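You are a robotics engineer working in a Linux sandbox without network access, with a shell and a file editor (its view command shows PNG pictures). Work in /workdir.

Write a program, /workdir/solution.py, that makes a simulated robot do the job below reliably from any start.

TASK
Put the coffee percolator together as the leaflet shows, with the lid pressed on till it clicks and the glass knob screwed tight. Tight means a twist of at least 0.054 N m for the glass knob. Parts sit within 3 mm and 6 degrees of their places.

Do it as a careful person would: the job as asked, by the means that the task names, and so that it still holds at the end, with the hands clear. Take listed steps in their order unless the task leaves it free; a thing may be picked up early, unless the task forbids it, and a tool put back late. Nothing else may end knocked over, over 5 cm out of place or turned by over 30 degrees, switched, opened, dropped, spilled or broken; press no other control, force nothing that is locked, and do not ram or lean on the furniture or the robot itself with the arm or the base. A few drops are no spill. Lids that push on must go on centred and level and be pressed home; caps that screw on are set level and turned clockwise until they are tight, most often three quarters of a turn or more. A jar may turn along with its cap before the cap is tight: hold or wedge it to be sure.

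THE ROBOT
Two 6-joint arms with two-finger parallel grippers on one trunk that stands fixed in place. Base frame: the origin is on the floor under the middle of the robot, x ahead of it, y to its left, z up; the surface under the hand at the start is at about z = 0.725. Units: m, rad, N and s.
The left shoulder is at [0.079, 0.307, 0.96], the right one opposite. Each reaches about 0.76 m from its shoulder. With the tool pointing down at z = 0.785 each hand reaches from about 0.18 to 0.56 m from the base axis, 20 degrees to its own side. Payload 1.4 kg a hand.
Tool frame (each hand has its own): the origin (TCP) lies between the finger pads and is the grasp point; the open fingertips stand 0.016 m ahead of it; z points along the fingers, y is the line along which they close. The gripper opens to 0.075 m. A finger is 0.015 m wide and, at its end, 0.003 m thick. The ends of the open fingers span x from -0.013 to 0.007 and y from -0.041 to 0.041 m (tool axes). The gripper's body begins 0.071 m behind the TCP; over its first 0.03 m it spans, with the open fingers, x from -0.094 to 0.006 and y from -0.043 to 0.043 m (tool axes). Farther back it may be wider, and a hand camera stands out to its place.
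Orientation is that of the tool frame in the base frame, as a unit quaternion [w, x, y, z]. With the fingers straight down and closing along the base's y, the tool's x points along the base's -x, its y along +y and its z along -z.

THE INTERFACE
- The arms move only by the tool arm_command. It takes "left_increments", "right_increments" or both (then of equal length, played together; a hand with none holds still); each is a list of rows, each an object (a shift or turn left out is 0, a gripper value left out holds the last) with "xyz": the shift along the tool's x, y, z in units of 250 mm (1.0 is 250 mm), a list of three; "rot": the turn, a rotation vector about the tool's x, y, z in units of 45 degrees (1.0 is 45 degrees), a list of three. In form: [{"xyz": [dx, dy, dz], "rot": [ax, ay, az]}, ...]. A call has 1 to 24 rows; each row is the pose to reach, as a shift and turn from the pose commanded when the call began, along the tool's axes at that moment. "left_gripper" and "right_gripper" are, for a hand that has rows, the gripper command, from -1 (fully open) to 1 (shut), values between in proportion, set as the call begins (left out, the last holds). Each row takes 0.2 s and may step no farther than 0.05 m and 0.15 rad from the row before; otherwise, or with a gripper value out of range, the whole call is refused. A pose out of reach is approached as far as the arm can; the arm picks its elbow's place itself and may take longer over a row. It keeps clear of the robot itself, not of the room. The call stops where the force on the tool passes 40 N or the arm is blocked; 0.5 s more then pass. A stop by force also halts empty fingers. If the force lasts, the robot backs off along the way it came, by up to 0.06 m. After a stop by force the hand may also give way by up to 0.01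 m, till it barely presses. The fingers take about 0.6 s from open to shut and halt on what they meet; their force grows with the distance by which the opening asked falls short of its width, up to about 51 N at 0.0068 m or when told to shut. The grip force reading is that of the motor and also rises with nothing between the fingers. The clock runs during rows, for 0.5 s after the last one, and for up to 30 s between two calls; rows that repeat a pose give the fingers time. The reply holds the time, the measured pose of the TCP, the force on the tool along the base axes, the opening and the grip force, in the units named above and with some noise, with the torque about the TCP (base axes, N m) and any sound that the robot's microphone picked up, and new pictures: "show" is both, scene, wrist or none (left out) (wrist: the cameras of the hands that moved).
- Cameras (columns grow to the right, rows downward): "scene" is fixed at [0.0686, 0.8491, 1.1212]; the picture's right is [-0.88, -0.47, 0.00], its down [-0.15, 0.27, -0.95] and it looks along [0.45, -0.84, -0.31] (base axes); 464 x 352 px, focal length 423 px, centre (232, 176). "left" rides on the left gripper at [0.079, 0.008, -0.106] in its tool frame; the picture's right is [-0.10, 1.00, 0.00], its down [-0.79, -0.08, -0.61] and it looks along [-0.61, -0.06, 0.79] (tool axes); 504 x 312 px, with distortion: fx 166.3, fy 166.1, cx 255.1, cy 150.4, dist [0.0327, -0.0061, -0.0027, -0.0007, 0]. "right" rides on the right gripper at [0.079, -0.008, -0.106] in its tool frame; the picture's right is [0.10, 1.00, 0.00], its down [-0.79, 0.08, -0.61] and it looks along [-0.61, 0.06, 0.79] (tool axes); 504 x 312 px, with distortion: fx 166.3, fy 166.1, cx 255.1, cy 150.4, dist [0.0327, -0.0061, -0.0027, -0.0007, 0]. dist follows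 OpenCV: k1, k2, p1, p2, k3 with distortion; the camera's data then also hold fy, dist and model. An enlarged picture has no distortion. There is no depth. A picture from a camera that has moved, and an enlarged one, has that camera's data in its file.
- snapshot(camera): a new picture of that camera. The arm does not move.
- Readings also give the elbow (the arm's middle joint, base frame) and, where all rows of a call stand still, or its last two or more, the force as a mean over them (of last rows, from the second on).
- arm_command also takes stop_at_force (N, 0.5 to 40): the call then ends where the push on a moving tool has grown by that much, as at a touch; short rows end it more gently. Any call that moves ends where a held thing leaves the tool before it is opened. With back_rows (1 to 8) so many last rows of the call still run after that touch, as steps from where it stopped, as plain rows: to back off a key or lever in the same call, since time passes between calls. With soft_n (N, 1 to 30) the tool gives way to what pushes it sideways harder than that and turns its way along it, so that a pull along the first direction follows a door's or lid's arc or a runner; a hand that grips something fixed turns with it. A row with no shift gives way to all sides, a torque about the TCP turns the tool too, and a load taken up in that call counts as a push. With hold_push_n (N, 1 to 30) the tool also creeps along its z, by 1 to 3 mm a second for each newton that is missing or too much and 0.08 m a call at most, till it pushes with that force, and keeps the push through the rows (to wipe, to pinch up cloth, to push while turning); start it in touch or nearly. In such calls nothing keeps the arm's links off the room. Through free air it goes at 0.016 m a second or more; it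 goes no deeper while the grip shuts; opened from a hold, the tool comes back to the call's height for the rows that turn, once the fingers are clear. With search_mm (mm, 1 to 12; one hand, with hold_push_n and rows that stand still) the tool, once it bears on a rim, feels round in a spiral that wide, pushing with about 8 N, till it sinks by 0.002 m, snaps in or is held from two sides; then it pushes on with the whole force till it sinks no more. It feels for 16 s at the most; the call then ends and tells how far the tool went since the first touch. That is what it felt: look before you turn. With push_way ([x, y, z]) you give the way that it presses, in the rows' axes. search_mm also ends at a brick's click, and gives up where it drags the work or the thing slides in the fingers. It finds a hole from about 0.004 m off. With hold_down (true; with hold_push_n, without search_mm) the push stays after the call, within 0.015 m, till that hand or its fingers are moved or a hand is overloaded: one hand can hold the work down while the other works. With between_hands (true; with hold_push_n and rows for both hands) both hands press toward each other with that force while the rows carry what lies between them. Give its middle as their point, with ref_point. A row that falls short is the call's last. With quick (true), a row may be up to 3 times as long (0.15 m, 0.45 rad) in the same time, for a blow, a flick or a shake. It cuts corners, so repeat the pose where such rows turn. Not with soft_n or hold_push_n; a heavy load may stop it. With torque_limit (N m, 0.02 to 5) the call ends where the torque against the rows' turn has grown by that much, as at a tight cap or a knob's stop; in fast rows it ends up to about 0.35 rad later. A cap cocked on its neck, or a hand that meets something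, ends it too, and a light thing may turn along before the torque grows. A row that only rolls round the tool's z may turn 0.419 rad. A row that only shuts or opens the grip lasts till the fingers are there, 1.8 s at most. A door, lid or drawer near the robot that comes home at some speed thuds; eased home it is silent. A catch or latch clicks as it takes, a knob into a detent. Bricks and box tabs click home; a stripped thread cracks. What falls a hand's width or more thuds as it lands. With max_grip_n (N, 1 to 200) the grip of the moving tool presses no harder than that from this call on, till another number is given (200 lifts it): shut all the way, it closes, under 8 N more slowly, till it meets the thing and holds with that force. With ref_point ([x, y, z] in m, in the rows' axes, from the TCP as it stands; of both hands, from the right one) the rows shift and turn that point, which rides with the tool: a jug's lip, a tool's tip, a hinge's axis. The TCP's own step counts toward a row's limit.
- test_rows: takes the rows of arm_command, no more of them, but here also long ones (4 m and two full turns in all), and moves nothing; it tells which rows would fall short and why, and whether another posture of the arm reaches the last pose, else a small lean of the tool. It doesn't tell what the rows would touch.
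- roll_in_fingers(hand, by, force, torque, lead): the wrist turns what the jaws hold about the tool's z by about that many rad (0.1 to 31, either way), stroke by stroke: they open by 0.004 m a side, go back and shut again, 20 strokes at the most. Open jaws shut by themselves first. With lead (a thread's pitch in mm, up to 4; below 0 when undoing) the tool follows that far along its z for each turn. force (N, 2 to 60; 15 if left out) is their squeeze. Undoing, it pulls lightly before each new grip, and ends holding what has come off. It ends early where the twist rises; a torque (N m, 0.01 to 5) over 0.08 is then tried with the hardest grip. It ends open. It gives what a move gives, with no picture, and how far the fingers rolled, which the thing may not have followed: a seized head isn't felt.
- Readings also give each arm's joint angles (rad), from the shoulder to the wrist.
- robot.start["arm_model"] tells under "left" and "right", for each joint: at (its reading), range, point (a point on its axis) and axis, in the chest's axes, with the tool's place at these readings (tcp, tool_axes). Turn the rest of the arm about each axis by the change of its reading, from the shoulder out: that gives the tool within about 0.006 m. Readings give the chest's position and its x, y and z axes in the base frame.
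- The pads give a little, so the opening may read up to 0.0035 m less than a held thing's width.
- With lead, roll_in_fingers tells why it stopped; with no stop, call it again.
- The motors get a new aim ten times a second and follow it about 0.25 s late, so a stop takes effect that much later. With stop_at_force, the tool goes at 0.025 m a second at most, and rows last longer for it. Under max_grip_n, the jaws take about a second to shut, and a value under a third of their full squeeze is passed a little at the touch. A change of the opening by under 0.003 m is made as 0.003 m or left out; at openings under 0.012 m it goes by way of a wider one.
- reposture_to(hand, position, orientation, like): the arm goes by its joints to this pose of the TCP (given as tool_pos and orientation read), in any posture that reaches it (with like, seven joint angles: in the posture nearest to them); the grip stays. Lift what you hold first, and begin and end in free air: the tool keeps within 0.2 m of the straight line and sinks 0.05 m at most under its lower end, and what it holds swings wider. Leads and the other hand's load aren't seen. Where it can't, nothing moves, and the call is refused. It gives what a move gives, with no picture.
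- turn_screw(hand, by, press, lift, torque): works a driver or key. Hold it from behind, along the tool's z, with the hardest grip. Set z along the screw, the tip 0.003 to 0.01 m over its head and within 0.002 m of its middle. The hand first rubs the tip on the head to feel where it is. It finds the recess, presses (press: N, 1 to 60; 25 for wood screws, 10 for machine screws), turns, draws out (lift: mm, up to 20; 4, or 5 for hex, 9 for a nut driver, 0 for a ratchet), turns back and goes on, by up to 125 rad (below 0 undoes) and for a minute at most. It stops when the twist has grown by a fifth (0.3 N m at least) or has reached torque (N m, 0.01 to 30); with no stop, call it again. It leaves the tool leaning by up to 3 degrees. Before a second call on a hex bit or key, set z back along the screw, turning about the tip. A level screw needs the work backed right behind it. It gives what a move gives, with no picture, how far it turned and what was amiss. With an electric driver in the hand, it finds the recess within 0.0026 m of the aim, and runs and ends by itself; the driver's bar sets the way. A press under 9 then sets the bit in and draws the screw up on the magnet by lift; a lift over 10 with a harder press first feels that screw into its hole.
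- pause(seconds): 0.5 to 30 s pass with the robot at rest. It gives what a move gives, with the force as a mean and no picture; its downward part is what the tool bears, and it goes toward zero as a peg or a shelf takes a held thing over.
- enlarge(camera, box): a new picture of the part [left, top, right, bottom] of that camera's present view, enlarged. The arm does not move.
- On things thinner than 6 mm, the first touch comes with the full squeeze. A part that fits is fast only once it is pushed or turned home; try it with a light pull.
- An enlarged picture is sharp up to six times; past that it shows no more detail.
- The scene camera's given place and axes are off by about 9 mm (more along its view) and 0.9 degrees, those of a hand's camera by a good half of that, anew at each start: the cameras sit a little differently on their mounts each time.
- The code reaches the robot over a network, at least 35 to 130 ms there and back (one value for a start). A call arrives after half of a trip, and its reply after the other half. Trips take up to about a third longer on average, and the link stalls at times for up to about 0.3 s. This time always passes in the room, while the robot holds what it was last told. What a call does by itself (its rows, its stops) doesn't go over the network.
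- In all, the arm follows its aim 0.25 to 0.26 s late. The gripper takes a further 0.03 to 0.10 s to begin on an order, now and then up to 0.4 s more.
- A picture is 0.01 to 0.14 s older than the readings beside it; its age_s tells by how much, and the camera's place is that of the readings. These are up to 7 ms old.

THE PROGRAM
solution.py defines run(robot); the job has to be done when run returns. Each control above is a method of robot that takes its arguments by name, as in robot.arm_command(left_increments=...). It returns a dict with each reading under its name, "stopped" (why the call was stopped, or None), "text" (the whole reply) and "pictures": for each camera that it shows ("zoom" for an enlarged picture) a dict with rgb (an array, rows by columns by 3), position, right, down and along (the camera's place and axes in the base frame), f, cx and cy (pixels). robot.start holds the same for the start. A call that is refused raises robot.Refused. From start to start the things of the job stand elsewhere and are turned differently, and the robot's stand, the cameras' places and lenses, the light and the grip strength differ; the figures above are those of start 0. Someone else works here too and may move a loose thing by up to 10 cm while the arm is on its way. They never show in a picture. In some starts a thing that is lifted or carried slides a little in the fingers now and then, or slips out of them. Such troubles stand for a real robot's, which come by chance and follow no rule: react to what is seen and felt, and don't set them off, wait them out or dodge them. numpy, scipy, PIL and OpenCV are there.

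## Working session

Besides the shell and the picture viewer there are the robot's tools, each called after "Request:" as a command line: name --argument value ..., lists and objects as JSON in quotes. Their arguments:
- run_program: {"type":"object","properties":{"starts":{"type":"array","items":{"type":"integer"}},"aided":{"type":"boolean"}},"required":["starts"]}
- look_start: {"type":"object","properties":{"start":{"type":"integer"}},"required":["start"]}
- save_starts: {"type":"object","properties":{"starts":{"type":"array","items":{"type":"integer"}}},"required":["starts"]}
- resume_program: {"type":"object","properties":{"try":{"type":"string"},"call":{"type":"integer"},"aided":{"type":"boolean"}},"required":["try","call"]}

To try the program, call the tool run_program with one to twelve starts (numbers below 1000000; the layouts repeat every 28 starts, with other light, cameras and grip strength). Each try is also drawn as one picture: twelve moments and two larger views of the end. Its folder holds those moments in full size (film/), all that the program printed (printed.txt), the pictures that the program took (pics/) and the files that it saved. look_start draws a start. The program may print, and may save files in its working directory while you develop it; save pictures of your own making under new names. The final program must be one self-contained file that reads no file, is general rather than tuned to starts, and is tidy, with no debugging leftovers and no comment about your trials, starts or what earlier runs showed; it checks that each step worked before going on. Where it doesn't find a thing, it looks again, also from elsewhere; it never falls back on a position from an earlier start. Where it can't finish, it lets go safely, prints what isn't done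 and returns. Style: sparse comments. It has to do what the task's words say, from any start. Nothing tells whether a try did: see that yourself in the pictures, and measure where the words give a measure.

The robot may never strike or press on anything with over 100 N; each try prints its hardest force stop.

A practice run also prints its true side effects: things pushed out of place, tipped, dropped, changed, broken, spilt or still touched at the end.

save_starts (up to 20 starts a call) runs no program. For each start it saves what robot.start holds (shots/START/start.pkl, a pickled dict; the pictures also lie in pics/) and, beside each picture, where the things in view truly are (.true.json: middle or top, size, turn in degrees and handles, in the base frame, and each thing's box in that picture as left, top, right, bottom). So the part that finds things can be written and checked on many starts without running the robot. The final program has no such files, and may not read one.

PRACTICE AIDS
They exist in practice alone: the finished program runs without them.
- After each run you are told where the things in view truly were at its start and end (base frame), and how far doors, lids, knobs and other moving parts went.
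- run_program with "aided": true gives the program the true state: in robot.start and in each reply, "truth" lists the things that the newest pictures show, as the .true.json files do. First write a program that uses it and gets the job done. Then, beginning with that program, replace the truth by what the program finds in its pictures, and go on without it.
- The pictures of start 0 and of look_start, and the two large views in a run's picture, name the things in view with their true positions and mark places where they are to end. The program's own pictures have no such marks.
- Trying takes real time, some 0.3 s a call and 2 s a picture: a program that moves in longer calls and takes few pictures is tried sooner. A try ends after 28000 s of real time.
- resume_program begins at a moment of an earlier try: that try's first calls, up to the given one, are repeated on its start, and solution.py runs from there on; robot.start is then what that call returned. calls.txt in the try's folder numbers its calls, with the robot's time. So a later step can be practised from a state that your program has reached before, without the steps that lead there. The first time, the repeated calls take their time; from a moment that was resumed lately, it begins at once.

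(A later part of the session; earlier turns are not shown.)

```bash
cd /workdir; cat src/c1_fit.py src/c1b_mount.py src/c2_parts.py src/d_arm.py
```

```text
# ---------------------------------------------------------------- fitting round parts to edges

class Shape:
    """A solid of revolution (mm): its section, the circles that show as edges, the walls that show in outline."""
    GRAIN = 0.25 * MM
    PAD = 160

    def __init__(self, name, section, circles=(), walls=(), grips=(), blur=0.0, clear=False):
        self.name, self.blur, self.clear = name, blur * MM, clear
        self.section, self.circles, self.walls, self.grips = (np.array(v, float) * MM for v in (section, circles, walls, grips))
        self.radius, self.height = self.section.max(0)
        air = np.ones((int(self.height / self.GRAIN) + 2 * self.PAD, int(self.radius / self.GRAIN) + self.PAD), np.uint8)
        cv2.fillPoly(air, [np.round(self.section / self.GRAIN + [0, self.PAD]).astype(np.int32)], 0)
        self.field = cv2.distanceTransform(air, cv2.DIST_L2, 5) * self.GRAIN

    def distance(self, local):
        """How far these points are from the solid: 0 inside, and too little beyond 40 mm."""
        r, z = np.hypot(local[..., 0], local[..., 1]) / self.GRAIN + 0.5, local[..., 2] / self.GRAIN + self.PAD + 0.5
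        row, column = np.clip(z, 0, len(self.field) - 1), np.minimum(r, self.field.shape[1] - 1)
        return self.field[row.astype(int), column.astype(int)] + 0.7 * self.GRAIN * np.hypot(z - row, r - column)

    def edges(self, eye):
        """Points, tangents and outward nudges of all edges as seen from this point, in the shape's frame."""
        points, tangents, nudges = [], [], []
        for r, z in self.circles:
            a = np.linspace(0, 2 * np.pi, int(12 + 1500 * r), endpoint=False)
            points.append(r * level(a) + z * UP)
            tangents.append(level(a + np.pi / 2))
            nudges.append(np.zeros((len(a), 3)))
        for r0, z0, r1, z1 in self.walls:
            c = (r0 + (r1 - r0) * (eye[2] - z0) / (z1 - z0)) / max(norm(eye[:2]), 1e-6)
            for side in (-1, 1) if abs(c) < 0.95 else ():
                out = level(np.arctan2(eye[1], eye[0]) + side * np.arccos(c))
                foot, top = r0 * out + z0 * UP, r1 * out + z1 * UP
                n = int(np.clip(norm(top - foot) / (2.5 * MM), 4, 24))
                points.append(foot + (top - foot) * ((np.arange(n) + 0.5) / n)[:, None])
                tangents.append(np.tile(unit(top - foot), (n, 1)))
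                nudges.append(np.tile(0.5 * MM * out, (n, 1)))
        return np.vstack(points), np.vstack(tangents), np.vstack(nudges)


class Body:
    """A shape at a place: p is the middle of its foot."""

    def __init__(self, shape, p, axis=UP, score=0.0):
        self.shape, self.p, self.axis, self.score = shape, np.array(p, float), unit(np.array(axis, float)), score
        self.R = swing(UP, self.axis)

    def at(self, height):
        return self.p + height * self.axis

    @property
    def middle(self):
        return self.at(self.shape.height / 2)

    @property
    def top(self):
        return self.at(self.shape.height)

    @property
    def tilt(self):
        return angle(self.axis, UP)

    @property
    def lowest(self):
        r, z = self.shape.section.T
        return self.p[2] + (z * self.axis[2] - r * norm(self.axis[:2])).min()

    def moved(self, motion):
        return Body(self.shape, motion.p + motion.R @ self.p, motion.R @ self.axis, self.score)

    def shifted(self, by):
        return Body(self.shape, self.p + by, self.axis, self.score)

    def set_on(self, z):
        return self.shifted((z - self.lowest) * UP)

    def distance(self, points):
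        return self.shape.distance((points - self.p) @ self.R)

    def hull(self):
        ring = level(np.linspace(0, 2 * np.pi, 16, endpoint=False))
        return self.p + np.vstack([r * ring + z * UP for r, z in self.shape.section]) @ self.R.T

    def outline(self, view, others=()):
        """The edge points that this view can show, with their tangents."""
        points, tangents, nudges = (v @ self.R.T for v in self.shape.edges((view.p - self.p) @ self.R))
        points = points + self.p
        rays = (points + nudges)[:, None] + unit(view.p - points)[:, None] * np.arange(MM, 0.11, 0.6 * MM)[:, None]
        blocked = np.zeros(len(points), bool)
        for tool, gap in filter(None, [(view.tool, view.gap), view.other_hand]):
            blocked |= in_fingers((rays[:, ::3] - tool.p) @ tool.R, gap, 1.2 * MM).any(1)
        for body in (*others, self):
            if not body.shape.clear:
                blocked |= (body.distance(rays) == 0).sum(1) > 1
        return points[~blocked], tangents[~blocked]


def in_fingers(local, gap, room):
    x, y, z = local[..., 0], np.abs(local[..., 1]) - gap / 2, local[..., 2]
    far, near, thick = (np.interp(-z, -FINGER[:, 0], FINGER[:, k]) for k in (1, 2, 3))
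    return (z < FINGER[0, 0] + room) & (x > far - room) & (x < near + room) & (y > -room) & (y < thick + room)


def normals(view, points, tangents):
    uv = view.project(points)
    along = unit(view.project(points + 1e-4 * tangents) - uv)
    return uv, along[:, ::-1] * [1, -1]


def edge_field(view, sigma):
    """Edge directions as doubled angles, with a strength that levels off."""
    tones = view.tones(sigma)
    gx, gy = (cv2.Sobel(tones, cv2.CV_32F, dx, 1 - dx, scale=sigma / 8) for dx in (1, 0))
    xx, yy, xy = (gx * gx).mean(2), (gy * gy).mean(2), (gx * gy).mean(2)
    return np.dstack([xx - yy, 2 * xy]) / (xx + yy + 0.03 ** 2)[..., None]


def sweep(view, field, points, tangents, shifts):
    """How well the outline lies on edges after each shift."""
    keep = slice(None, None, len(points) // 130 + 1)
    points, tangents = points[keep], tangents[keep]
    n = normals(view, points, tangents)[1]
    doubled = np.c_[n[:, 0] ** 2 - n[:, 1] ** 2, 2 * n[:, 0] * n[:, 1]]
    uv = view.project(points + shifts[:, None])
    return (sample(field, uv) * doubled).sum(2).mean(1)


def find_edges(view, points, tangents, reach, sigma):
    """For each point: its normal, the offset (px) to the best edge along it, and that edge's strength."""
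    uv, n = normals(view, points, tangents)
    step = sigma / 2
    s = np.arange(-int(reach / step) - 3, int(reach / step) + 4) * step
    tones = view.tones(0.8 * sigma)
    strip = sum(sample(tones, (uv + n[:, ::-1] * [t, -t] * sigma)[:, None] + n[:, None] * s[:, None]) for t in (-2, 0, 2)) / 3
    slope = np.sqrt(((strip[:, 2:] - strip[:, :-2]) ** 2).mean(2))
    before, here, after = slope[:, :-2], slope[:, 1:-1], slope[:, 2:]
    strength = here ** 2 / (here ** 2 + 0.03 ** 2) * ((here >= before) & (here > after))
    s = s[2:-2]
    k = np.arange(len(uv)), (strength * here ** 0.2 * np.exp(-(s / reach) ** 2)).argmax(1)
    bend = np.minimum(2 * (before[k] - 2 * here[k] + after[k]), -1e-9)
    offset = s[k[1]] + step * np.clip((before[k] - after[k]) / bend, -0.5, 0.5)
    return uv, n, offset, strength[k] * view.contains(uv, 3)


# How far a guess may be off: in a plane and out of it, each as a shift (m) and a tilt (degrees).
Doubt = namedtuple("Doubt", "shift tilt off_shift off_tilt normal", defaults=(90, UP))


def refine(body, views, doubt, reach=2 * MM, others=(), prior=None):
    """Pull a body onto the edges in the views."""
    prior = prior or body
    pivot = body.shape.height / 2
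    for width in reach * np.array([1, 0.7, 0.45, 0.3, 0.15, 0, 0]):
        data, found, total = [], 0.0, 0
        for view in views:
            points, tangents = body.outline(view, others)
            pixel = view.pixel(body.middle)
            if len(points) < 8 or pixel <= 0:
                continue
            fine = max(1.0, body.shape.blur / pixel)
            span = max(width / pixel, 2.2 * fine)
            uv, n, offset, strength = find_edges(view, points, tangents, span, max(1.0, span / 5))
            motions = [*np.eye(3), *(np.cross(e, points - body.at(pivot)) for e in body.R.T[:2])]
            J = np.stack([((view.project(points + 1e-5 * m) - uv) * n).sum(1) / 1e-5 for m in motions], 1)
            data.append((J, offset, strength, span))
            found += (strength * np.exp(-(offset / (1.5 * fine)) ** 2)).sum()
            total += max(view.contains(uv, 3).sum(), 0.6 * len(uv))
        if not data:
            return Body(body.shape, body.p, body.axis)
        across, hinge = np.outer(doubt.normal, doubt.normal), np.cross(doubt.normal, prior.axis) @ body.R[:, :2]
        stiffness = block_diag((np.eye(3) - across) / doubt.shift ** 2 + across / doubt.off_shift ** 2,
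                               np.eye(2) / np.radians(doubt.tilt) ** 2 + np.outer(hinge, hinge) / np.radians(doubt.off_tilt) ** 2)
        off = np.r_[body.at(pivot) - prior.at(pivot), np.cross(prior.axis, body.axis) @ body.R[:, :2]]
        x = np.zeros(5)
        for _ in range(4):
            H, g = stiffness, -stiffness @ off
            for J, offset, strength, span in data:
                w = 0.3 * strength / ((0.3 * span) ** 2 + (offset - J @ x) ** 2)
                H, g = H + J.T @ (J * w[:, None]), g + J.T @ (w * offset)
            x = np.linalg.solve(H, g)
        axis = turn(body.R[:, :2] @ x[3:]) @ body.axis
        body = Body(body.shape, body.at(pivot) + x[:3] - pivot * axis, axis, found / total)
    return body


def peaks(scores, places, apart, count):
    chosen = []
    for k in np.argsort(-scores)[:2000]:
        if not chosen or norm(places[chosen] - places[k]).min() > apart:
            chosen.append(k)
            if len(chosen) == count:
                break
    return chosen


def grid(reach, step):
    axes = [np.arange(-int(r / step), int(r / step) + 1) * step for r in reach]
    return np.stack(np.meshgrid(*axes, indexing="ij"), -1).reshape(-1, 3)


def locate(guesses, views, doubt, others=(), starts=3):
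    """The best fit near any of these guesses."""
    reach = 1.5 * np.array([doubt.shift, doubt.shift, doubt.off_shift])
    step = max(reach[0] / 12, 0.8 * MM)
    shifts = grid(reach / [1, 1, 2], step) * [1, 1, 2] @ swing(UP, doubt.normal).T
    fields = [edge_field(v, np.clip(0.6 * step / v.pixel(guesses[0].middle), 1, 12)) for v in views]
    options = []
    for guess in guesses:
        outlines = [guess.outline(v, others) for v in views]
        scores = sum((sweep(v, f, *o, shifts) for v, f, o in zip(views, fields, outlines) if len(o[0]) > 8), 0 * shifts[:, 0])
        options += [(scores[k], guess, shifts[k]) for k in peaks(scores, shifts, 2.5 * step, starts)]
    options.sort(key=lambda option: -option[0])
    fits = [refine(guess.shifted(shift), views, doubt, max(1.5 * step, guess.shape.radius / 12), others, guess)
            for _, guess, shift in options[:starts + len(guesses) // 4]]
    return max(fits, key=lambda body: body.score)


# ---------------------------------------------------------------- calibration of a camera's mount

# A finger's outline as its camera sees it (mm, y from the pad's face): along the pad, and along the back.
FINGER_OUTLINE = ([(6.7, 0.1, 16), (-4.1, 0.1, 16), (-15.3, 0.1, 4), (-23, 0.1, -8), (-31.9, 0.1, -24)],
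                  [(6.7, 0.1, 16), (6.7, 2.9, 16), (6.7, 5, 4), (6.7, 7.75, -11.25), (6.7, 13.5, -25), (6.7, 18.9, -38)])


def finger_outline(view):
    lines = [(MM * np.array(line) + [0, view.gap / 2, 0]) * [1, side, 1] for line in FINGER_OUTLINE for side in (-1, 1)]
    pieces = [(a, b) for line in lines for a, b in zip(line, line[1:])]
    points = np.vstack([np.linspace(a, b, 9)[1:-1] for a, b in pieces])
    tangents = np.repeat([unit(b - a) for a, b in pieces], 7, 0)
    return view.tool.p + points @ view.tool.R.T, tangents @ view.tool.R.T


def calibrate_mount(views, calibration):
    """Place the camera on the hand so that the fingers show where they are. Returns the share of edges that fit."""
    def place(x):
        calibration.values[9:] = Calibration.SPREAD[9:] * x
        for v in views:
            v.place()

    place(np.zeros(6))
    shifts = grid([15 * MM] * 3, MM)
    scores = sum(sweep(v, edge_field(v, 3), *finger_outline(v), shifts @ v.tool.R.T) for v in views)
    x = np.r_[0, 0, 0, -shifts[scores.argmax()] / Calibration.SPREAD[12:]]
    for reach in (12, 8, 6, 4, 3, 2.5, 2.5):
        place(x)
        edges = [find_edges(v, *finger_outline(v), reach, max(1, reach / 5)) for v in views]
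        uv, n, offset, strength = (np.concatenate(column) for column in zip(*edges))
        J = []
        for e in 0.01 * np.eye(6):
            place(x + e)
            J.append(((np.vstack([v.project(finger_outline(v)[0]) for v in views]) - uv) * n).sum(1) / 0.01)
        J, step = np.array(J).T, np.zeros(6)
        for _ in range(4):
            w = 0.3 * strength / ((0.25 * reach) ** 2 + (offset - J @ step) ** 2)
            step = np.linalg.solve(J.T @ (J * w[:, None]) + np.eye(6), J.T @ (w * offset) - x)
        x += step
    place(x)
    return np.mean(strength * np.exp(-(offset / 1.5) ** 2))


# ---------------------------------------------------------------- the parts
# A grip is its height on the part, the width there, and how far it lies behind the fingertips; the first is best.

POT = Shape("pot", [(0, 0), (52.4, 0), (47.5, 132), (48.1, 132), (48.1, 135), (45.1, 135), (49.5, 5), (0, 5)],
            [(48.1, 135), (45.1, 135), (52.4, 0)], [(52.4, 2, 47.5, 130)])
STEM = Shape("pump stem", [(0, 0), (24, 0), (24, 1.5), (4.4, 11), (4.4, 58), (8.5, 58), (8.5, 60), (4.4, 60), (4.4, 139),
                           (3.3, 142), (0, 142)],
             [(24.1, 1), (8.5, 59.8), (2.3, 142)], [(4.45, 13, 4.45, 56), (4.45, 62, 4.45, 138)],
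             [(126, 9, 10), (85, 9, 5), (110, 9, 3), (42, 9, 7), (1, 48, 7)])
SPRING = Shape("spring", [(5.6, 0), (7.1, 0), (7.1, 16), (5.6, 16)],
               [(7.1, 15), (5.6, 15), (7.1, 0.5)], [(7.1, 1, 7.1, 15)], [(12, 15, 5), (8, 15, 3), (8, 15, 1.5)], blur=0.3)
BASKET = Shape("basket", [(5, 0), (31, 0), (33.9, 2.7), (34.9, 38), (35.9, 38), (35.9, 40), (33.2, 40), (32, 3), (7.5, 3),
                          (7.5, 34), (6.6, 37), (5, 37)],
               [(35.9, 40), (33.2, 40), (33.9, 2.7), (6.6, 37), (5, 37)], [(33.9, 4, 34.9, 37)], [(27, 15, 8)])
DISC = Shape("filter disc", [(9.4, 0), (28.4, 0), (28.4, 2.4), (12.3, 2.4), (12.3, 11), (9.4, 11)],
             [(28.4, 1.9), (12.3, 2.4), (12.3, 11), (9.4, 11)], [(12.3, 3, 12.3, 10)], [(8.5, 25, 2), (9.5, 25, 2)])
PLATE = Shape("spreader plate", [(5.2, 0), (31, 0), (31, 5), (37.4, 5), (37.4, 6.9), (8.9, 6.9), (8.9, 18), (6.5, 18), (5.2, 16.4)],
              [(37.4, 6.9), (8.9, 18), (5.2, 16.4), (8.9, 6.9)], [(8.9, 8, 8.9, 17)], [(14, 18, 3), (15, 18, 3)])
LID = Shape("lid", [(11.5, 18), (42, 6), (42, 0), (44.5, 0), (44.5, 6.3), (49.5, 6.3), (49.5, 8.3), (15.9, 20), (15.9, 33), (11.5, 33)],
            [(49.5, 8.3), (15.9, 33), (11.5, 33), (15.9, 20)], [(15.9, 21, 15.9, 32)], [(28, 32, 4), (29, 32, 4)])
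KNOB = Shape("glass knob", [(0, 0), (10, 0), (10, 7), (15.4, 7), (15.3, 20), (11.5, 28), (5, 31), (0, 31)],
             [(10.1, 7), (15.4, 7), (11.5, 27.8)], [(15.4, 8, 15.3, 20), (15.3, 20, 11.5, 27.8)],
             [(17, 31, 5), (15, 31, 5)], blur=0.5, clear=True)
PARTS = (STEM, SPRING, BASKET, DISC, PLATE, LID, KNOB)

# The height of each part's foot over the pot's foot once it is in place.
SEAT = {STEM: 3 * MM, SPRING: 63 * MM, BASKET: 79 * MM, DISC: 82 * MM, PLATE: 114 * MM, LID: 128.7 * MM, KNOB: 154.7 * MM}
# The same, where the part waits to be measured before it goes in.
STAGE = {STEM: 143 * MM, SPRING: 157 * MM, BASKET: 170 * MM, DISC: 170 * MM, PLATE: 172 * MM, LID: 165 * MM, KNOB: 180 * MM}


# ---------------------------------------------------------------- motion

OPEN = 0.075


class Arm:
    """One arm, moved in true poses."""

    def __init__(self, rig, hand):
        self.rig, self.hand = rig, hand
        self.lens = rig.reply["pictures"][hand]
        self.calibration = Calibration(hand, compose(invert(self.read()), camera_pose(self.lens)))
        self.held = None  # a body in the tool frame

    @property
    def other(self):
        return next(arm for arm in self.rig.arms.values() if arm is not self)

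    def reading(self, name):
        return self.rig.reply[f"{self.hand}_{name}"]

    def read(self):
        w, x, y, z = self.reading("orientation")
        return Pose(np.array(self.reading("tool_pos"), float), Rotation.from_quat([x, y, z, w]).as_matrix())

    def pose(self):
        return self.calibration.true(self.read())

    def gap(self):
        return self.reading("finger_gap")

    def load(self):
        return self.held.moved(self.pose())

    def rows(self, path):
        """Rows that lead from the present reading through these joint angles."""
        here = invert(self.read())
        steps = [compose(here, forward(self.hand, q)) for q in path]
        return [{"xyz": (s.p / 0.25).tolist(), "rot": (rotvec(s.R) / (np.pi / 4)).tolist()} for s in steps]

    def command(self, rows, **options):
        return self.rig.call("arm_command", **{f"{self.hand}_increments": rows}, **options)

    def follow(self, path, **options):
        for k in range(0, len(path), 24):
            stopped = self.command(self.rows(path[k:k + 24]), **options)["stopped"]
            if stopped:
                return stopped
        return None

    def joint_path(self, a, b, step=0.03):
        poses = [forward(self.hand, q) for q in np.linspace(a, b, 5)]
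        rate = max(max(norm(v.p - u.p) / step, norm(rotvec(u.R.T @ v.R)) / 0.11) for u, v in zip(poses, poses[1:]))
        return list(np.linspace(a, b, int(4 * rate) + 2)[1:])

    def move(self, goal, step=0.015, **options):
        """Go in a straight line. Returns why the arm was stopped, if it was."""
        p, R = self.pose()
        spin = rotvec(R.T @ goal.R)
        n = int(max(norm(goal.p - p) / step, norm(spin) / 0.1)) + 1
        poses = [Pose(p + (goal.p - p) * k / n, R @ turn(spin * k / n)) for k in range(1, n + 1)]
        return self.follow([self.calibration.joints(pose) for pose in poses], **options)

    def settle(self, goal, tolerance=0.5 * MM, tries=4, step=0.015):
        for _ in range(tries):
            if norm(self.pose().p - goal.p) < tolerance:
                break
            if self.move(goal, step):
                raise Trouble("the hand met something")

    def grip(self, gap, force=200):
        command = float(np.clip(1 - 2 * gap / OPEN, -1, 1))
        self.command([{}] * 6, **{f"{self.hand}_gripper": command}, max_grip_n=force)

    def view(self, picture):
        view = View(picture, self.calibration, self.gap())
        view.other_hand = self.other.pose(), self.other.gap()
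        return view

    def snapshot(self):
        return self.view(self.rig.call("snapshot", camera=self.hand)["pictures"][self.hand])

    def zoom(self, points, room=0.0):
        """An enlarged picture that holds these points, with some room around them."""
        wide = self.view(self.lens)
        wide.read = self.read()
        wide.place()
        points = np.atleast_2d(points)
        uv, pad = wide.project(points), room / abs(wide.pixel(points.mean(0)))
        low, high = np.clip(uv.min(0) - pad, 0, wide.size), np.clip(uv.max(0) + pad, 0, wide.size)
        half = wide.size / 2 * np.clip(((high - low) / wide.size).max(), 1 / 6, 1)
        middle = np.clip((low + high) / 2, half, wide.size - half)
        box = [int(round(v)) for v in (*(middle - half), *(middle + half))]
        return self.view(self.rig.call("enlarge", camera=self.hand, box=box)["pictures"]["zoom"])

    def correct(self, view, motion):
        """Take up what a picture says about where the hand truly is."""
        self.calibration.local = compose(motion, self.calibration.local)
        view.move(motion)


class Rig:
    """The robot with its latest readings."""

    def __init__(self, robot):
        self.robot, self.reply = robot, robot.start
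        self.arms = {hand: Arm(self, hand) for hand in HANDS}

    def call(self, name, **arguments):
        reply = getattr(self.robot, name)(**arguments)
        if "left_tool_pos" in reply:
            self.reply = reply
        return reply

    def move_both(self, goals):
        for _ in range(4):
            paths = {arm: arm.joint_path(inverse(arm.hand, arm.read()), arm.calibration.joints(goal)) for arm, goal in goals.items()}
            n = max(len(path) for path in paths.values()) + 1
            rows = {f"{arm.hand}_increments": arm.rows((path + path[-1:] * n)[:min(n, 24)]) for arm, path in paths.items()}
            if self.call("arm_command", **rows)["stopped"]:
                raise Trouble("an arm was stopped on its way")
            if n <= 24:
                return


# Where the hands look from: reach, bearing away from the middle (degrees), height, pitch, roll.
SURVEY = [(0.22, 0, 0.95, -8, 0), (0.24, -30, 0.94, 10, 55), (0.36, -20, 0.94, -3, 0), (0.46, -8, 0.95, 16, -35),
          (0.40, 2, 1.00, 12, 0), (0.45, 12, 0.94, 12, 35), (0.35, 16, 0.94, -3, 0), (0.27, 18, 0.95, 20, -55)]
PARK = (0.24, 12, 0.98, 5, 0)


def survey_pose(hand, reach, bearing, height, pitch, roll):
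    side = 1 if hand == "left" else -1
    way = np.radians(bearing) * side
    return Pose(SHOULDER[hand] * [1, 1, 0] + reach * level(way) + height * UP, tool_axes(way, pitch, roll * side))
```

```bash
cd /workdir; cat src/e_world.py
```

```text
# ---------------------------------------------------------------- the table top

def signed_distance(mask):
    mask = mask.astype(np.uint8)
    return cv2.distanceTransform(mask, cv2.DIST_L2, 5) - cv2.distanceTransform(1 - mask, cv2.DIST_L2, 5)


def blobs(mask, least):
    count, labels, stats, _ = cv2.connectedComponentsWithStats(mask.astype(np.uint8))
    return [labels == k for k in np.argsort(-stats[1:, 4]) + 1 if stats[k, 4] >= least]


def opened(mask, size):
    return cv2.morphologyEx(mask.astype(np.uint8), cv2.MORPH_OPEN, cv2.getStructuringElement(cv2.MORPH_ELLIPSE, (size, size))) > 0


class Table:
    """What lies on the table, seen from above."""

    def __init__(self, views):
        self.map = Map((0.16, -0.56), (0.94, 0.72), 2 * MM)
        self.tones, self.seen = self.map.mosaic(views)
        red, green, blue = np.moveaxis(cv2.GaussianBlur(self.tones, (0, 0), 1), 2, 0)
        bright = green > np.median(green[self.seen]) - 0.7
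        boards = np.zeros(red.shape, np.uint8)
        for blob in blobs(opened((np.minimum(green, blue) - red > 0.12) & bright, 7), 4000):
            corners = cv2.boxPoints(cv2.minAreaRect(cv2.findNonZero(blob.astype(np.uint8))))
            cv2.fillConvexPoly(boards, np.round(corners).astype(np.int32), 1)
        self.on_board = signed_distance(boards) * self.map.step
        beakers = opened((green - blue > 0.75) | ((green - blue > 0.2) & (green - red > 0.12)), 9)
        self.beakers = beakers & (self.on_board < -0.02) & (self.map.xy[..., 1] < -0.25)
        self.off_beakers = -signed_distance(self.beakers) * self.map.step
        cv2.fillConvexPoly(boards, cv2.convexHull(cv2.findNonZero(boards)), 1)
        self.among_boards = signed_distance(boards) * self.map.step

    def height(self, points, room=0.0):
        return np.where(self.map.pick(self.on_board, points) > -room, BOARD, TABLE)

    def rest(self, body):
        """The height of what this body rests on."""
        inside = self.map.pick(self.on_board, body.middle)
        if body.shape is STEM and body.tilt > 45:
            return float(self.height(body.p))
        if abs(inside) > body.shape.radius + 6 * MM or (abs(inside) > 6 * MM and not 4 < body.tilt < 45):
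            return BOARD if inside > 0 else TABLE
        return TABLE if 4 < body.tilt < 45 or body.lowest < (TABLE + BOARD) / 2 else BOARD

    def clearance(self, points, radii, boards=True):
        over_beakers = np.maximum(self.map.pick(self.off_beakers, points), points[..., 2] - TABLE - 0.095)
        return np.minimum(points[..., 2] - (self.height(points, radii + 3 * MM) if boards else TABLE), over_beakers) - radii


def hand_balls(gap):
    """Balls that cover the hand: their middles in the tool frame, and their radii."""
    balls = [(0.097, 0, -0.128, 0.022), (-0.044, 0, -0.18, 0.045), (-0.044, 0, -0.25, 0.045), (0.04, 0, -0.125, 0.025)]
    balls += [(x, y, z, 0.028) for x in (-0.068, -0.02) for y in (-0.022, 0.022) for z in (-0.09, -0.13)]
    for z in MM * np.array([16, 12, 7, 0, -8, -17, -28, -40, -52]):
        far, near, thick = (np.interp(-z, -FINGER[:, 0], FINGER[:, k]) for k in (1, 2, 3))
        r = thick / 2
        for x in np.linspace(far + r, near - r, int((near - far) / (thick + 3 * MM)) + 2):
            balls += [(x, side * (gap / 2 + r), min(z, TIP[2] - r), r) for side in (-1, 1)]
    balls = np.array(balls)
    return balls[:, :3], balls[:, 3]


def carried(poses, points):
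    return poses.p[..., None, :] + points @ np.swapaxes(poses.R, -1, -2)


def gap_to(body, points, radii):
    return (body.distance(points) - radii).min(-1)


class World:
    """Where things are, and which poses of a hand are free."""

    def __init__(self, table):
        self.table = table
        self.bodies = {}
        self.fittings = np.zeros((0, 4))  # balls on the pot's handle and spout, about its foot

    @property
    def pot(self):
        return self.bodies[POT]

    def seat(self, shape, over=0.0):
        return Body(shape, self.pot.at(SEAT[shape] + over))

    def around(self, shape):
        return [body for other, body in self.bodies.items() if other is not shape]

    def clearance(self, arm, points, radii, but=None, both=True):
        """For each set of balls, how far it stays from all things above the table."""
        free = np.full(points.shape[:-2], 0.1)
        for body in self.around(but):
            near = norm(points - body.middle).min(-1) < body.shape.radius + body.shape.height / 2 + 0.08
            if near.any():
                free[near] = np.minimum(free[near], gap_to(body, points[near], radii))
        balls = self.fittings + np.r_[self.pot.p, 0] if POT in self.bodies else []
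        if both:
            coarse = np.array([[-0.01, 0, -0.025], [-0.03, 0, -0.1], [0.08, 0, -0.125], [-0.044, 0, -0.22]])
            balls = [*balls, *np.c_[carried(arm.other.pose(), coarse), [0.05, 0.075, 0.04, 0.06]]]
        for *middle, radius in balls:
            free = np.minimum(free, (norm(points - middle) - radii).min(-1) - radius)
        return free

    def rate(self, arm, poses, gap, body=None, least=5 * MM, back=0.04):
        """The cost of each pose, infinite where the hand can't be or can't get there; body is the part between its fingers."""
        away = shifted(poses, back * retreat(poses))
        q = arm.calibration.joints(poses)
        margin = np.minimum(joint_margin(q), joint_margin(arm.calibration.joints(away)))
        cost = 0.25 * q[:, 5] ** 2 + 1.5 * (q[:, 4] - np.pi / 2) ** 2 + 3 * np.maximum(0.3 - margin, 0)
        cost[(margin < 0.03) | (poses.R[:, 2, 2] > -0.2)] = np.inf
        middles, radii = hand_balls(gap)
        for stage in ("table", "part", "things"):
            open_ = np.isfinite(cost)
            points = carried(Pose(poses.p[open_], poses.R[open_]), middles)
            if not open_.any():
                break
            if stage == "table":
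                free = (self.table.clearance(points, radii, not body or body.shape is not DISC) - 0.3 * np.maximum(radii - 3 * MM, 0)).min(-1)
                cost[open_] += np.where(free < MM, np.inf, 0)
            elif stage == "part" and body and not arm.held:
                cost[open_] += np.where(gap_to(body, points, radii) < 0.7 * MM, np.inf, 0)
            elif stage == "things":
                free = self.clearance(arm, points, radii, body and body.shape, both=False)
                cost[open_] += np.where(free < least, np.inf, 100 * np.maximum(4 * least - free, 0))
        return cost

    def route(self, arm, goal, but=None):
        """Joint angles that lead clear of everything to this pose."""
        middles, radii = hand_balls(arm.gap())
        if arm.held:
            extra = np.vstack([arm.held.hull()[::2], np.linspace(arm.held.p, arm.held.top, 12)])
            middles, radii = np.vstack([middles, extra]), np.r_[radii, np.full(len(extra), 3 * MM)]

        def free(path):
            poses = [compose(arm.calibration.local, forward(arm.hand, q + arm.calibration.error(q))) for q in path]
            points = carried(Pose(np.array([p.p for p in poses]), np.array([p.R for p in poses])), middles)
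            return np.minimum(self.clearance(arm, points, radii, but), self.table.clearance(points, radii).min(-1))

        def raised(pose):
            steps = [[arm.calibration.joints(pose)]]
            for rise in (0.03, 0.07, 0.12, 0.17, 0.23):
                inward = np.arange(0, 0.25, 0.01)[:, None] * -level(heading(arm.hand, pose.p))
                q = arm.calibration.joints(Pose(pose.p + rise * UP + inward, np.tile(pose.R, (len(inward), 1, 1))))
                if (joint_margin(q) > 0.04).any():
                    steps.append(steps[-1] + [q[np.argmax(joint_margin(q) > 0.04)]])
            return steps

        ups, downs = raised(arm.pose()), raised(goal)
        ends = free([ups[0][0], downs[0][0]])
        best, best_slack = None, -np.inf
        for up, down in sorted(((u, d) for u in ups for d in downs), key=lambda pair: len(pair[0]) + len(pair[1])):
            stops = up + down[::-1]
            path = [q for a, b in zip(stops, stops[1:]) for q in arm.joint_path(a, b)]
            fine = np.vstack([np.linspace(a, b, 3, endpoint=False) for a, b in zip(stops[:1] + path, path)])
            moved = [np.abs(fine - end).max(1) for end in (stops[0], stops[-1])]
            need = np.minimum(0.02, np.minimum(*(end - 2 * MM + 0.03 * d for end, d in zip(ends, moved))))
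            slack = (free(fine) - need).min()
            if slack > best_slack:
                best, best_slack = path, slack
            if slack >= 0:
                break
        if best_slack < -8 * MM:
            raise Trouble("no clear way for the hand")
        return best

    def viewpoint(self, arm, point, distance, slant, but=None, ahead=(10, 16, 22), turned=0.0):
        """A pose whose camera sees this point from about this distance and angle to the vertical, and its cost."""
        ways, pitches, aheads = combinations(np.radians(np.arange(-100, 101, 20)), np.arange(-10, 61, 5), ahead)
        R = tool_axes(heading(arm.hand, point) + ways, pitches)
        rays = (R @ np.stack([-np.sin(np.radians(aheads)), 0 * aheads, np.cos(np.radians(aheads))], -1)[..., None])[..., 0]
        poses = Pose(point - distance * rays - R @ arm.calibration.mount().p, R)
        cost = self.rate(arm, poses, OPEN, least=0.02, back=0) + ((pitches + aheads - slant) / 12) ** 2 + 0.5 * (ways - turned) ** 2
        sight = point - rays[:, None] * np.linspace(0.03, distance, 30)[:, None]
        cost += 20 * (self.clearance(arm, sight, 0.0, but, both=False) < 0.012) * (but is not POT)
        k = np.argmin(cost)
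        return Pose(poses.p[k], poses.R[k]), cost[k]


def retreat(pose):
    return unit(UP - 0.6 * pose.R[..., 2])


# ---------------------------------------------------------------- choosing grips and regrips

LEANS = np.arange(-180, 180, 5)


def axes_about(axis, y):
    x = unit(np.cross(y, axis))
    return np.stack([x, np.cross(axis, x), axis], -1)


def holding(shape, grip, lean):
    """The part in the tool frame when it is taken at this grip, the tool leaning so from the part's axis."""
    height, _, depth = shape.grips[grip]
    axis = tool_axes(0.0, lean)[2]
    return Body(shape, TIP + [1.3 * MM - 0.25 * depth, 0, -depth] - height * axis, axis)


def poses_for(held, body, step=15):
    """The tool poses, all round the body's axis, that bring what is held to it."""
    side = np.cross(UP, body.axis) if norm(body.axis[:2]) > 1e-6 else np.array([0, 1.0, 0])
    spins = turn(np.outer(np.radians(np.arange(0, 360, step)), UP))
    R = axes_about(body.axis, side) @ spins @ axes_about(held.axis, np.array([0, 1.0, 0])).T
    return Pose(body.p - R @ held.p, R)


def opening(shape, grip):
    return shape.grips[grip, 1] + 0.014


class Planner:
    """Finds the cheapest chain of grips and put-downs that ends with the left hand ready to fit a part."""

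    def __init__(self, world, arms):
        self.world, self.arms = world, arms

    def costs(self, arm, body, back=0.04):
        """For each grip and lean, the cost of the best way to hold this body."""
        shape, costs = body.shape, []
        for grip in range(len(shape.grips)):
            options = [poses_for(holding(shape, grip, lean), body) for lean in LEANS]
            poses = Pose(*(np.concatenate(column) for column in zip(*options)))
            cost = self.world.rate(arm, poses, opening(shape, grip), body, back=back) + 40 * poses.R[:, 2, 1] ** 2 * (body.tilt > 45)
            costs.append(cost.reshape(len(LEANS), -1).min(1) + 0.5 * grip)
        return np.array(costs)

    def fitting_costs(self, shape):
        arm = self.arms["left"]
        costs = self.costs(arm, self.world.seat(shape, STAGE[shape] - SEAT[shape]), back=0.0)
        costs[1 if shape is STEM else 2:] = np.inf
        return costs + np.where(np.abs(LEANS - 22) < 20, ((LEANS - 22) / 6) ** 2, np.inf)

    def spots(self, shape, lying):
        """Free flat places for a put-down, the handiest first."""
        table = self.world.table
        points = table.map.points(TABLE)[::8, ::8].reshape(-1, 3)
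        points[:, 2] = table.height(points)
        size = shape.radius + 0.012
        flat = np.minimum(table.map.pick(table.among_boards, points), np.abs(table.map.pick(table.on_board, points))) > size
        points = points[flat]
        free = self.world.clearance(self.arms["left"], points[:, None] + [[0, 0, 0.005], [0, 0, 0.1]], 0.0, shape, both=False)
        reach = [norm((points - SHOULDER[hand])[:, :2]) for hand in HANDS]
        cost = 30 * np.maximum(shape.radius + 0.07 - free, 0) + 8 * np.maximum(reach[0] - 0.42, 0) + 10 * np.maximum(0.3 - reach[0], 0)
        cost += 8 * np.maximum(reach[1] - 0.48, 0) * (shape is not STEM) + 1e3 * (free < shape.radius + 0.02)
        return [points[k] for k in peaks(-cost, points, 0.06, 2 if lying else 5) if cost[k] < 1e3]

    def rests(self, shape, lying):
        if not lying:
            return [Body(shape, spot) for spot in self.spots(shape, lying)]
        bodies = []
        for spot in self.spots(shape, lying):
            for way in np.radians(np.arange(0, 360, 30)):
                body = laid(shape, spot, way)
                body = body.set_on(self.world.table.height(body.p))
                line = np.linspace(body.p, body.top, 12)
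                if (self.world.table.map.pick(self.world.table.among_boards, line).min() > 0.01
                        and self.world.clearance(self.arms["left"], line[None], shape.radius, shape, both=False)[0] > 0.02):
                    bodies.append(body)
        return bodies

    def plan(self, body):
        """The arm, grip and lean to take this body with, and where to put it down (None: fit it now)."""
        shape = body.shape
        ends = [body, flipped(body)] if shape is SPRING and body.tilt > 45 else [body]
        goal = {"left": self.fitting_costs(shape), "right": np.inf}
        places, tables = list(ends), [{hand: self.costs(arm, end) for hand, arm in self.arms.items()} for end in ends]
        for lying in (None, False, True):
            if lying is not None:
                rests = self.rests(shape, lying)
                places += rests
                tables += [{hand: self.costs(arm, rest) for hand, arm in self.arms.items()} for rest in rests]
            slack = 0 if shape is STEM else 2
            loose = [{hand: np.min([np.roll(c, k, 1) + abs(k) for k in range(-slack, slack + 1)], 0) for hand, c in t.items()} for t in tables]
            rest_cost = np.array([np.min(t["left"] + goal["left"]) for t in tables])
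            for _ in range(3):
                onward = {hand: np.min([np.full_like(goal["left"], np.inf)] + [t[hand] + c + REGRIP for t, c in zip(loose, rest_cost)][len(ends):], 0)
                          for hand in HANDS}
                rest_cost = np.minimum(rest_cost, [min(np.min(t[hand] + onward[hand]) for hand in HANDS) for t in tables])
            if rest_cost[:len(ends)].min() < (REGRIP if lying is None else 4 * REGRIP if not lying else np.inf):
                break
        else:
            raise Trouble(f"no grip on the {shape.name}")
        first = int(np.argmin(rest_cost[:len(ends)]))
        options = [(tables[first]["left"] + goal["left"], "left", None)]
        options += [(tables[first][hand] + loose[k][hand] + rest_cost[k] + REGRIP, hand, places[k])
                    for k in range(len(ends), len(places)) for hand in HANDS]
        cost, hand, place = min(options, key=lambda option: option[0].min())
        grip, lean = np.unravel_index(cost.argmin(), cost.shape)
        return ends[first], self.arms[hand], grip, LEANS[lean], place


REGRIP = 6.0


def flipped(body):
    return Body(body.shape, body.top, -body.axis, body.score)


def laid(shape, middle, way):
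    """A part on its side, its top pointing this way."""
    axis = level(way) - UP * (0.145 if shape is STEM else 0)
    return Body(shape, middle - unit(axis) * shape.height / 2, axis).set_on(middle[2])
```

```bash
cd /workdir; cat src/g_job.py x_run.py x_e1.py x_dev.py x_data.py build.sh
```

```text
# ---------------------------------------------------------------- handling

def bring(pose, here, there):
    """The tool pose that keeps the same hold on a body after it has gone from here to there."""
    R = swing(here.axis, there.axis)
    return Pose(there.p + R @ (pose.p - here.p), R @ pose.R)


def note(*words):
    pass


class Hands:
    """Finding, taking and putting down the loose parts."""

    def __init__(self, robot):
        self.rig = Rig(robot)
        self.left, self.right = self.rig.arms.values()
        self.world = self.planner = None
        self.fitted = []

    def survey(self):
        views, fingers = [], {arm: [] for arm in self.rig.arms.values()}
        for k, place in enumerate(SURVEY):
            self.rig.move_both({arm: survey_pose(arm.hand, *place) for arm in fingers})
            for arm in fingers:
                views.append(arm.snapshot())
                if k in (0, 6):
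                    arm.grip(0.03 if k else 0.06)
                    tips = np.array([[0, side * arm.gap() / 2, z] for side in (-1, 1) for z in (0.016, -0.005)])
                    fingers[arm].append(arm.zoom(carried(arm.pose(), tips), 0.02))
                    arm.grip(OPEN)
        for arm, pictures in fingers.items():
            note('mount', calibrate_mount(pictures, arm.calibration))
        note('calibration', calibrate(views, [arm.calibration for arm in fingers]))
        self.world = World(Table(views))
        self.planner = Planner(self.world, self.rig.arms)
        return views

    def travel(self, arm, goal, but=None):
        path = self.world.route(arm, goal, but)
        if arm.follow(path + path[-1:]):
            raise Trouble("the arm was stopped on its way")

    def park(self, arm):
        goal = survey_pose(arm.hand, *PARK)
        if norm(arm.pose().p - goal.p) > 0.03:
            self.travel(arm, goal)
        arm.calibration.local = STILL

    def best_pose(self, arm, held, bodies, gap, back=0.04):
        options = [poses_for(held, body, 5 if body.tilt > 45 else 15) for body in bodies]
        costs = [self.world.rate(arm, poses, gap, body, back=back) + 40 * poses.R[:, 2, 1] ** 2 * (body.tilt > 45)
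                 + angle(body.axis, bodies[0].axis) / 5 for poses, body in zip(options, bodies)]
        k, j = np.unravel_index(np.argmin(costs), np.shape(costs))
        if not np.isfinite(costs[k][j]):
            raise Trouble(f"no free pose for the {held.shape.name}")
        return Pose(options[k].p[j], options[k].R[j])

    def sight(self, arm, guesses, doubt):
        """Look closely at a loose part. Returns it, or None if it isn't there."""
        shape = guesses[0].shape
        view = arm.zoom(np.vstack([guess.hull() for guess in guesses]), 1.3 * doubt.shift)
        body = locate(guesses, [view], doubt, self.world.around(shape))
        note('sight', arm.hand, view, body, guesses[0])
        if body.score < 0.4:
            return None
        rest = body.set_on(self.world.table.rest(body))
        arm.correct(view, Pose(rest.p - body.p, np.eye(3)))
        self.world.bodies[shape] = rest
        return rest

    def inspect(self, shape):
        body = self.world.bodies[shape]
        looks = {arm: self.world.viewpoint(arm, body.middle, 0.17 + shape.height / 2, 38, shape) for arm in self.rig.arms.values()}
        arm = min(looks, key=lambda arm: looks[arm][1] - 1.5 * (arm is self.left))
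        self.park(arm.other)
        self.travel(arm, looks[arm][0])
        arm.grip(OPEN)
        guesses = [body] + [Body(shape, body.p + 4 * MM * UP, UP + 0.2 * level(way)) for way in np.arange(6) * np.pi / 3]
        body = self.sight(arm, guesses if shape in (BASKET, DISC, PLATE, LID) else [body], Doubt(0.015, 8, 4 * MM))
        if not body:
            raise Trouble(f"the {shape.name} is not where it was")
        return body

    def pick(self, arm, body, grip, lean):
        shape = body.shape
        held = holding(shape, grip, lean)
        pose = self.best_pose(arm, held, [body], opening(shape, grip))
        self.park(arm.other)
        self.travel(arm, shifted(pose, 0.04 * retreat(pose)))
        arm.grip(opening(shape, grip))
        for back in (0.04, 0.015):
            arm.settle(shifted(pose, back * retreat(pose)), 1.5 * MM)
            seen = self.sight(arm, [body], Doubt((12 if back > 0.02 else 3) * MM, 3, 3 * MM))
            if not seen:
                raise Trouble(f"the {shape.name} is not where it was")
            pose, body = bring(pose, body, seen), seen
        arm.settle(pose, step=4 * MM)
        arm.grip(0)
        note('gripped', arm.gap(), arm.reading('finger_force'), (arm.pose().p - pose.p) * 1000)
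        if abs(arm.gap() - shape.grips[grip, 1] + MM) > 4 * MM:
            arm.grip(opening(shape, grip))
            arm.move(shifted(pose, 0.04 * retreat(pose)))
            raise Trouble(f"the grip on the {shape.name} missed")
        arm.held = held
        del self.world.bodies[shape]
        arm.move(shifted(pose, 0.04 * retreat(pose)), 8 * MM)
        self.check_hold(arm, [arm.zoom(arm.load().hull(), 6 * MM)])

    def check_hold(self, arm, views, shift=4 * MM, tilt=6):
        """Measure how the part lies in the fingers."""
        guess, tool = arm.load(), views[0].tool
        body = locate([guess], views, Doubt(shift, tilt, MM, 2, tool.R[:, 1]), self.world.around(guess.shape))
        note('held', arm.hand, views, body, guess)
        if body.score < 0.3:
            raise Trouble(f"the {guess.shape.name} is not in the fingers as it was")
        arm.held = body.moved(invert(tool))

    def press(self, arm, force, rows=5, **options):
        reply = arm.command([{}] * rows, hold_push_n=force, push_way=(-arm.read().R[2]).tolist(), **options)
        note('press', force, reply['text'][-300:] if reply['stopped'] else '', arm.pose().p, arm.reading('ft_force'), reply.get('sound'))
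        return reply

    def release(self, arm, back=0.04):
        body, pose = arm.load(), arm.pose()
        arm.grip(arm.gap() + 0.009)
        arm.held = None
        self.world.bodies[body.shape] = body
        arm.move(shifted(pose, back * (UP if body.shape in self.fitted else retreat(pose))), 8 * MM)

    def put_down(self, arm, place):
        shape = place.shape
        leaning = [Body(shape, place.p, place.axis + np.tan(np.radians(tilt)) * place.R @ level(way)).set_on(place.lowest)
                   for tilt in (6, 12) for way in np.arange(12) * np.pi / 6] if shape in (SPRING, KNOB) else []
        pose = self.best_pose(arm, arm.held, [place] + leaning, arm.gap() + 0.009) if not leaning or place.tilt < 45 else \
            self.best_pose(arm, arm.held, [place], arm.gap() + 0.009)
        self.travel(arm, shifted(pose, 0.04 * retreat(pose)))
        held = arm.held
        self.check_hold(arm, [arm.zoom(arm.load().hull(), 6 * MM)])
        pose = bring(pose, arm.held.moved(pose), held.moved(pose))
        arm.settle(shifted(pose, 5 * MM * UP), MM, step=8 * MM)
        self.press(arm, 2)
        note('put down', (arm.pose().p - pose.p) * 1000)
        self.release(arm)
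        self.world.bodies[shape] = place

    def fetch(self, shape):
        """Get a part into the left hand, held the way it goes in."""
        body = self.inspect(shape)
        for _ in range(5):
            body, arm, grip, lean, place = self.planner.plan(body)
            note('plan', arm.hand, grip, lean, place and (place.p, place.axis))
            self.pick(arm, body, grip, lean)
            if not place:
                return
            self.put_down(arm, place)
            body = place
        raise Trouble(f"the {shape.name} could not be brought upright")


# ---------------------------------------------------------------- assembly

class Job(Hands):
    def rim(self):
        return self.world.pot.top + 0.05 * level(np.arange(12) * np.pi / 6)

    def register(self, arm, also=(), doubt=Doubt(4 * MM, 1, 2 * MM)):
        """A picture of the pot's mouth, which also tells exactly where this hand is beside the pot."""
        pot = self.world.pot
        view = arm.zoom(np.vstack([self.rim(), self.rim() - 0.02 * UP, *also]), doubt.shift + 3 * MM)
        covers = [self.left.load()] if self.left.held else []
        seen = locate([pot], [view], doubt, covers + self.world.around(POT))
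        note('pot', arm.hand, view, seen, pot)
        if seen.score < 0.35:
            raise Trouble("the pot is not where it was")
        if arm is self.left:
            for shape in (POT, *self.fitted):
                self.world.bodies[shape] = self.world.bodies[shape].shifted((seen.top - pot.top) * [1, 1, 0])
        R = swing(seen.axis, UP)
        arm.correct(view, Pose(self.world.pot.top - R @ seen.top, R))
        return view

    def watch(self):
        """Bring the right hand's camera to where it sees the pot's mouth from the side."""
        goal, cost = self.world.viewpoint(self.right, self.world.pot.top + 0.015 * UP, 0.31, 64, POT, ahead=(14, 20), turned=0.15)
        if norm(self.right.pose().p - goal.p) > 0.02:
            self.travel(self.right, goal)
            self.right.grip(OPEN)

    def both_views(self, also=(), doubt=Doubt(4 * MM, 1, 2 * MM)):
        views = [self.register(self.left, also, doubt), self.register(self.right, also, Doubt(0.015, 2.5, 6 * MM))]
        views[0].other_hand = self.right.pose(), self.right.gap()
        return views

    def stage(self, shape):
        """Hold the part over the pot and measure it from two sides."""
        arm = self.left
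        pose = self.best_pose(arm, arm.held, [self.world.seat(shape, STAGE[shape] - SEAT[shape])], arm.gap(), back=0)
        self.travel(arm, pose)
        self.watch()
        views = self.both_views([arm.load().hull()], Doubt(0.015, 2.5, 6 * MM))
        self.check_hold(arm, views)
        if STEM in self.fitted and shape in (SPRING, BASKET, DISC, PLATE):
            self.find_stem(views)

    def find_stem(self, views):
        guess = self.world.bodies[STEM]
        covers = self.world.around(STEM) + ([self.left.load()] if self.left.held else [])
        stem = locate([guess], views, Doubt(2 * MM, 1.5, 1.5 * MM), covers)
        note('stem', '', views, stem, guess)
        self.world.bodies[STEM] = stem

    def aim(self, foot, tolerance=0.5 * MM):
        """Bring the held part's foot to this place (from the pot's foot), upright."""
        arm = self.left
        for k in range(6):
            arm.settle(bring(arm.pose(), arm.load(), Body(arm.held.shape, self.world.pot.p + foot)), tries=1 if k else 2, tolerance=0, step=0.01)
            self.register(arm, [arm.load().top])
            miss = arm.load().p - self.world.pot.p - foot
            note('aim', miss * 1000, arm.load().tilt)
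            if norm(miss[:2]) < tolerance and abs(miss[2]) < 1.5 * MM:
                break

    def lower(self, height, step=3 * MM):
        arm = self.left
        goal = shifted(arm.pose(), (self.world.pot.at(height) - arm.load().p)[2] * UP)
        stopped = arm.move(goal, step)
        note('lower', height, stopped, (arm.pose().p - goal.p) * 1000, arm.reading('ft_force'))
from x_data import *
import core,os
import builtins
def print(*a,**k):
    with open('notes.txt','a') as f: builtins.print(*a,file=f)
core.print=print
N=[0]; T0=time.time(); ROBOT=[None]
def note(*w):
    r=ROBOT[0]; head=f'[{r.n} {time.time()-T0:.0f}s]'
    if len(w)==5 and isinstance(w[3],Body):
        tag,hand,vs,b,g=w; vs=vs if isinstance(vs,list) else [vs]; N[0]+=1
        way=turn(UP*heading('left',b.p))
        print(head,f'#{N[0]}',tag,hand,b.shape.name,'sc %.2f'%b.score,'d',((b.top-g.top)@way*1000).round(1),'da %.1f'%angle(b.axis,g.axis),'tilt %.1f'%b.tilt,flush=True)
        os.makedirs('ov',exist_ok=True)
        for k,v in enumerate(vs): cv2.imwrite(f'ov/{N[0]:03d}{"ab"[k]}_{tag}.jpg',draw(v,[b]))
    else: print(head,*[np.round(x,4) if isinstance(x,(float,np.ndarray)) else x for x in w],flush=True)
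core.note=note
def truth_body(n,T):
    s=SH[n]; c=np.array(T['centre'])
    if n=='pot': return Body(s,np.r_[c[:2],TABLE])
    if 45<T['tilt']<135: return laid(s,np.r_[c[:2],T['foot_top_z'][0]],heading('left',c) if n=='stem' else 1.)
    return tbody(n,T)
def from_truth(job,names=None):
    r=ROBOT[0]
    for n in names or NAMES:
        if NAMES[n] in r.truth and SH[n] not in job.fitted: job.world.bodies[SH[n]]=truth_body(n,r.truth[NAMES[n]])
def tell(n):
    r=ROBOT[0]; r.snapshot(camera='left'); T=r.truth; a=T[NAMES[n]]; p=T[NAMES['pot']]
    print('   TRUTH',n,(np.array(a['centre'])-p['centre'])[:2]*1000,(np.array(a['foot_top_z'])-.725)*1000,'tilt',a['tilt'],'yaw',a['yaw'],'pot',p['centre'],p['yaw'],p['tilt'],flush=True)
def begin(robot,limit=1500):
    ROBOT[0]=robot=Rec(robot,limit); return robot,Job(robot)
from x_run import *
def run(robot):
    robot,J=begin(robot,900); J.survey(); from_truth(J); L=J.left; W=J.world
    for n in ('stem','spring','basket','disc','plate'):
        s=SH[n]; print('=====',n)
        for k in range(2):
            try: from_truth(J,[n]); J.fetch(s); break
            except Trouble as e: print('TROUBLE',e); J.left.snapshot(); J.right.snapshot()
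        J.stage(s)
        if s is STEM:
            J.aim(np.array([0,0,.09]),.002); J.aim(np.array([0,0,.018])); J.lower(.006); J.press(L,2)
        else:
            tip=W.bodies[STEM].top-W.pot.p; J.aim(tip+.003*UP); J.lower(tip[2]-.005); J.both_views(); J.lower(tip[2]-.015)
            J.lower({'spring':.082,'basket':.083,'disc':.092,'plate':.118}[n],.006)
            if n in('basket','plate'): J.press(L,2)
        print('foot',(L.load().p-W.pot.p)*1000); J.both_views()
        J.fitted.append(s); J.release(L,.155-(L.pose().p[2]-.725)+.03); W.bodies[s]=W.seat(s)
        J.travel(L,W.viewpoint(L,W.pot.at(.1),.22,25,POT)[0]); J.register(L,[W.pot.p]); tell(n)
import sys,pickle,time,signal; sys.path.insert(0,'/workdir')
import numpy as np
np.set_printoptions(precision=4,suppress=True,linewidth=200)
class Rec:
    """wraps the robot, logs all calls to log.pkl (appending)"""
    def __init__(s,robot,limit=900):
        def boom(*a): raise SystemError('WATCHDOG')
        signal.signal(signal.SIGALRM,boom); signal.setitimer(signal.ITIMER_REAL,limit,5)
        s.r=robot; s.start=robot.start; s.Refused=robot.Refused; s.f=open('log.pkl','wb'); s.n=0; s.truth={}; s.tag=''
        s.put('start',{},robot.start)
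    def put(s,n,k,r):
        for t in r.get('truth') or []: s.truth[t['name']]=t
        pickle.dump((n,k,dict(r),s.tag),s.f); s.f.flush()
    def __getattr__(s,n):
        def f(**k):
            r=getattr(s.r,n)(**k); s.n+=1; s.put(n,k,r); return r
        return f
def load(run):
    f=open(run+'/log.pkl','rb'); L=[]
    while True:
        try: L.append(pickle.load(f))
        except Exception: return L
NAMES={'pot':'percolator pot','stem':'pump stem','spring':'basket spring','basket':'grounds basket','disc':'filter disc','plate':'spreader plate','lid':'percolator lid','knob':'glass knob'}
from x_dev import *
from core import *
import glob,os
from mont import mont
RUNS=[f'runs/007_start{s}' for s in (28,1,30,3,4,6,7,8,9,11,12,13)]
class Fake:
    def __init__(s,st): s.start=st
def dataset(run,cal='cal.pkl'):
    L=load(run); rig=Rig(Fake(L[0][2])); out=[]; truth={}
    if cal and os.path.exists(run+'/'+cal):
        for h,v in pickle.load(open(run+'/'+cal,'rb')).items(): rig.arms[h].calibration.values=v
    for n,k,r,tag in L:
        for t in r.get('truth') or []: truth[t['name']]=t
        if 'left_tool_pos' in r: rig.reply=r
        if n in('snapshot','enlarge') and k['camera']!='scene':
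            h=k['camera']; v=rig.arms[h].view(r['pictures']['zoom' if n=='enlarge' else h]); v.tag=tag; v.hand=h
            v.truth={s:truth.get(l) for s,l in NAMES.items()}; out.append(v)
    return rig,out
SH=dict(pot=POT,stem=STEM,spring=SPRING,basket=BASKET,disc=DISC,plate=PLATE,lid=LID,knob=KNOB)
def draw(v,bodies,scale=1.,gain=True,others=()):
    im=v.rgb[...,::-1].copy()
    if gain: im=(255*(im/255.)**.7).astype(np.uint8)
    im=cv2.resize(im,None,fx=scale,fy=scale,interpolation=cv2.INTER_CUBIC)
    for b in bodies:
        for u in (v.project(b.outline(v,others)[0])+.5)*scale-.5: cv2.circle(im,(int(u[0]*16),int(u[1]*16)),16,(0,0,255),-1,cv2.LINE_AA,4)
    return im
def tbody(n,T):
    s=SH[n]; ax=-UP if T['tilt']>170 else UP
    return Body(s,np.array(T['centre'])-ax*s.height/2,ax)
cd /workdir; cat src/*.py > core.py
```

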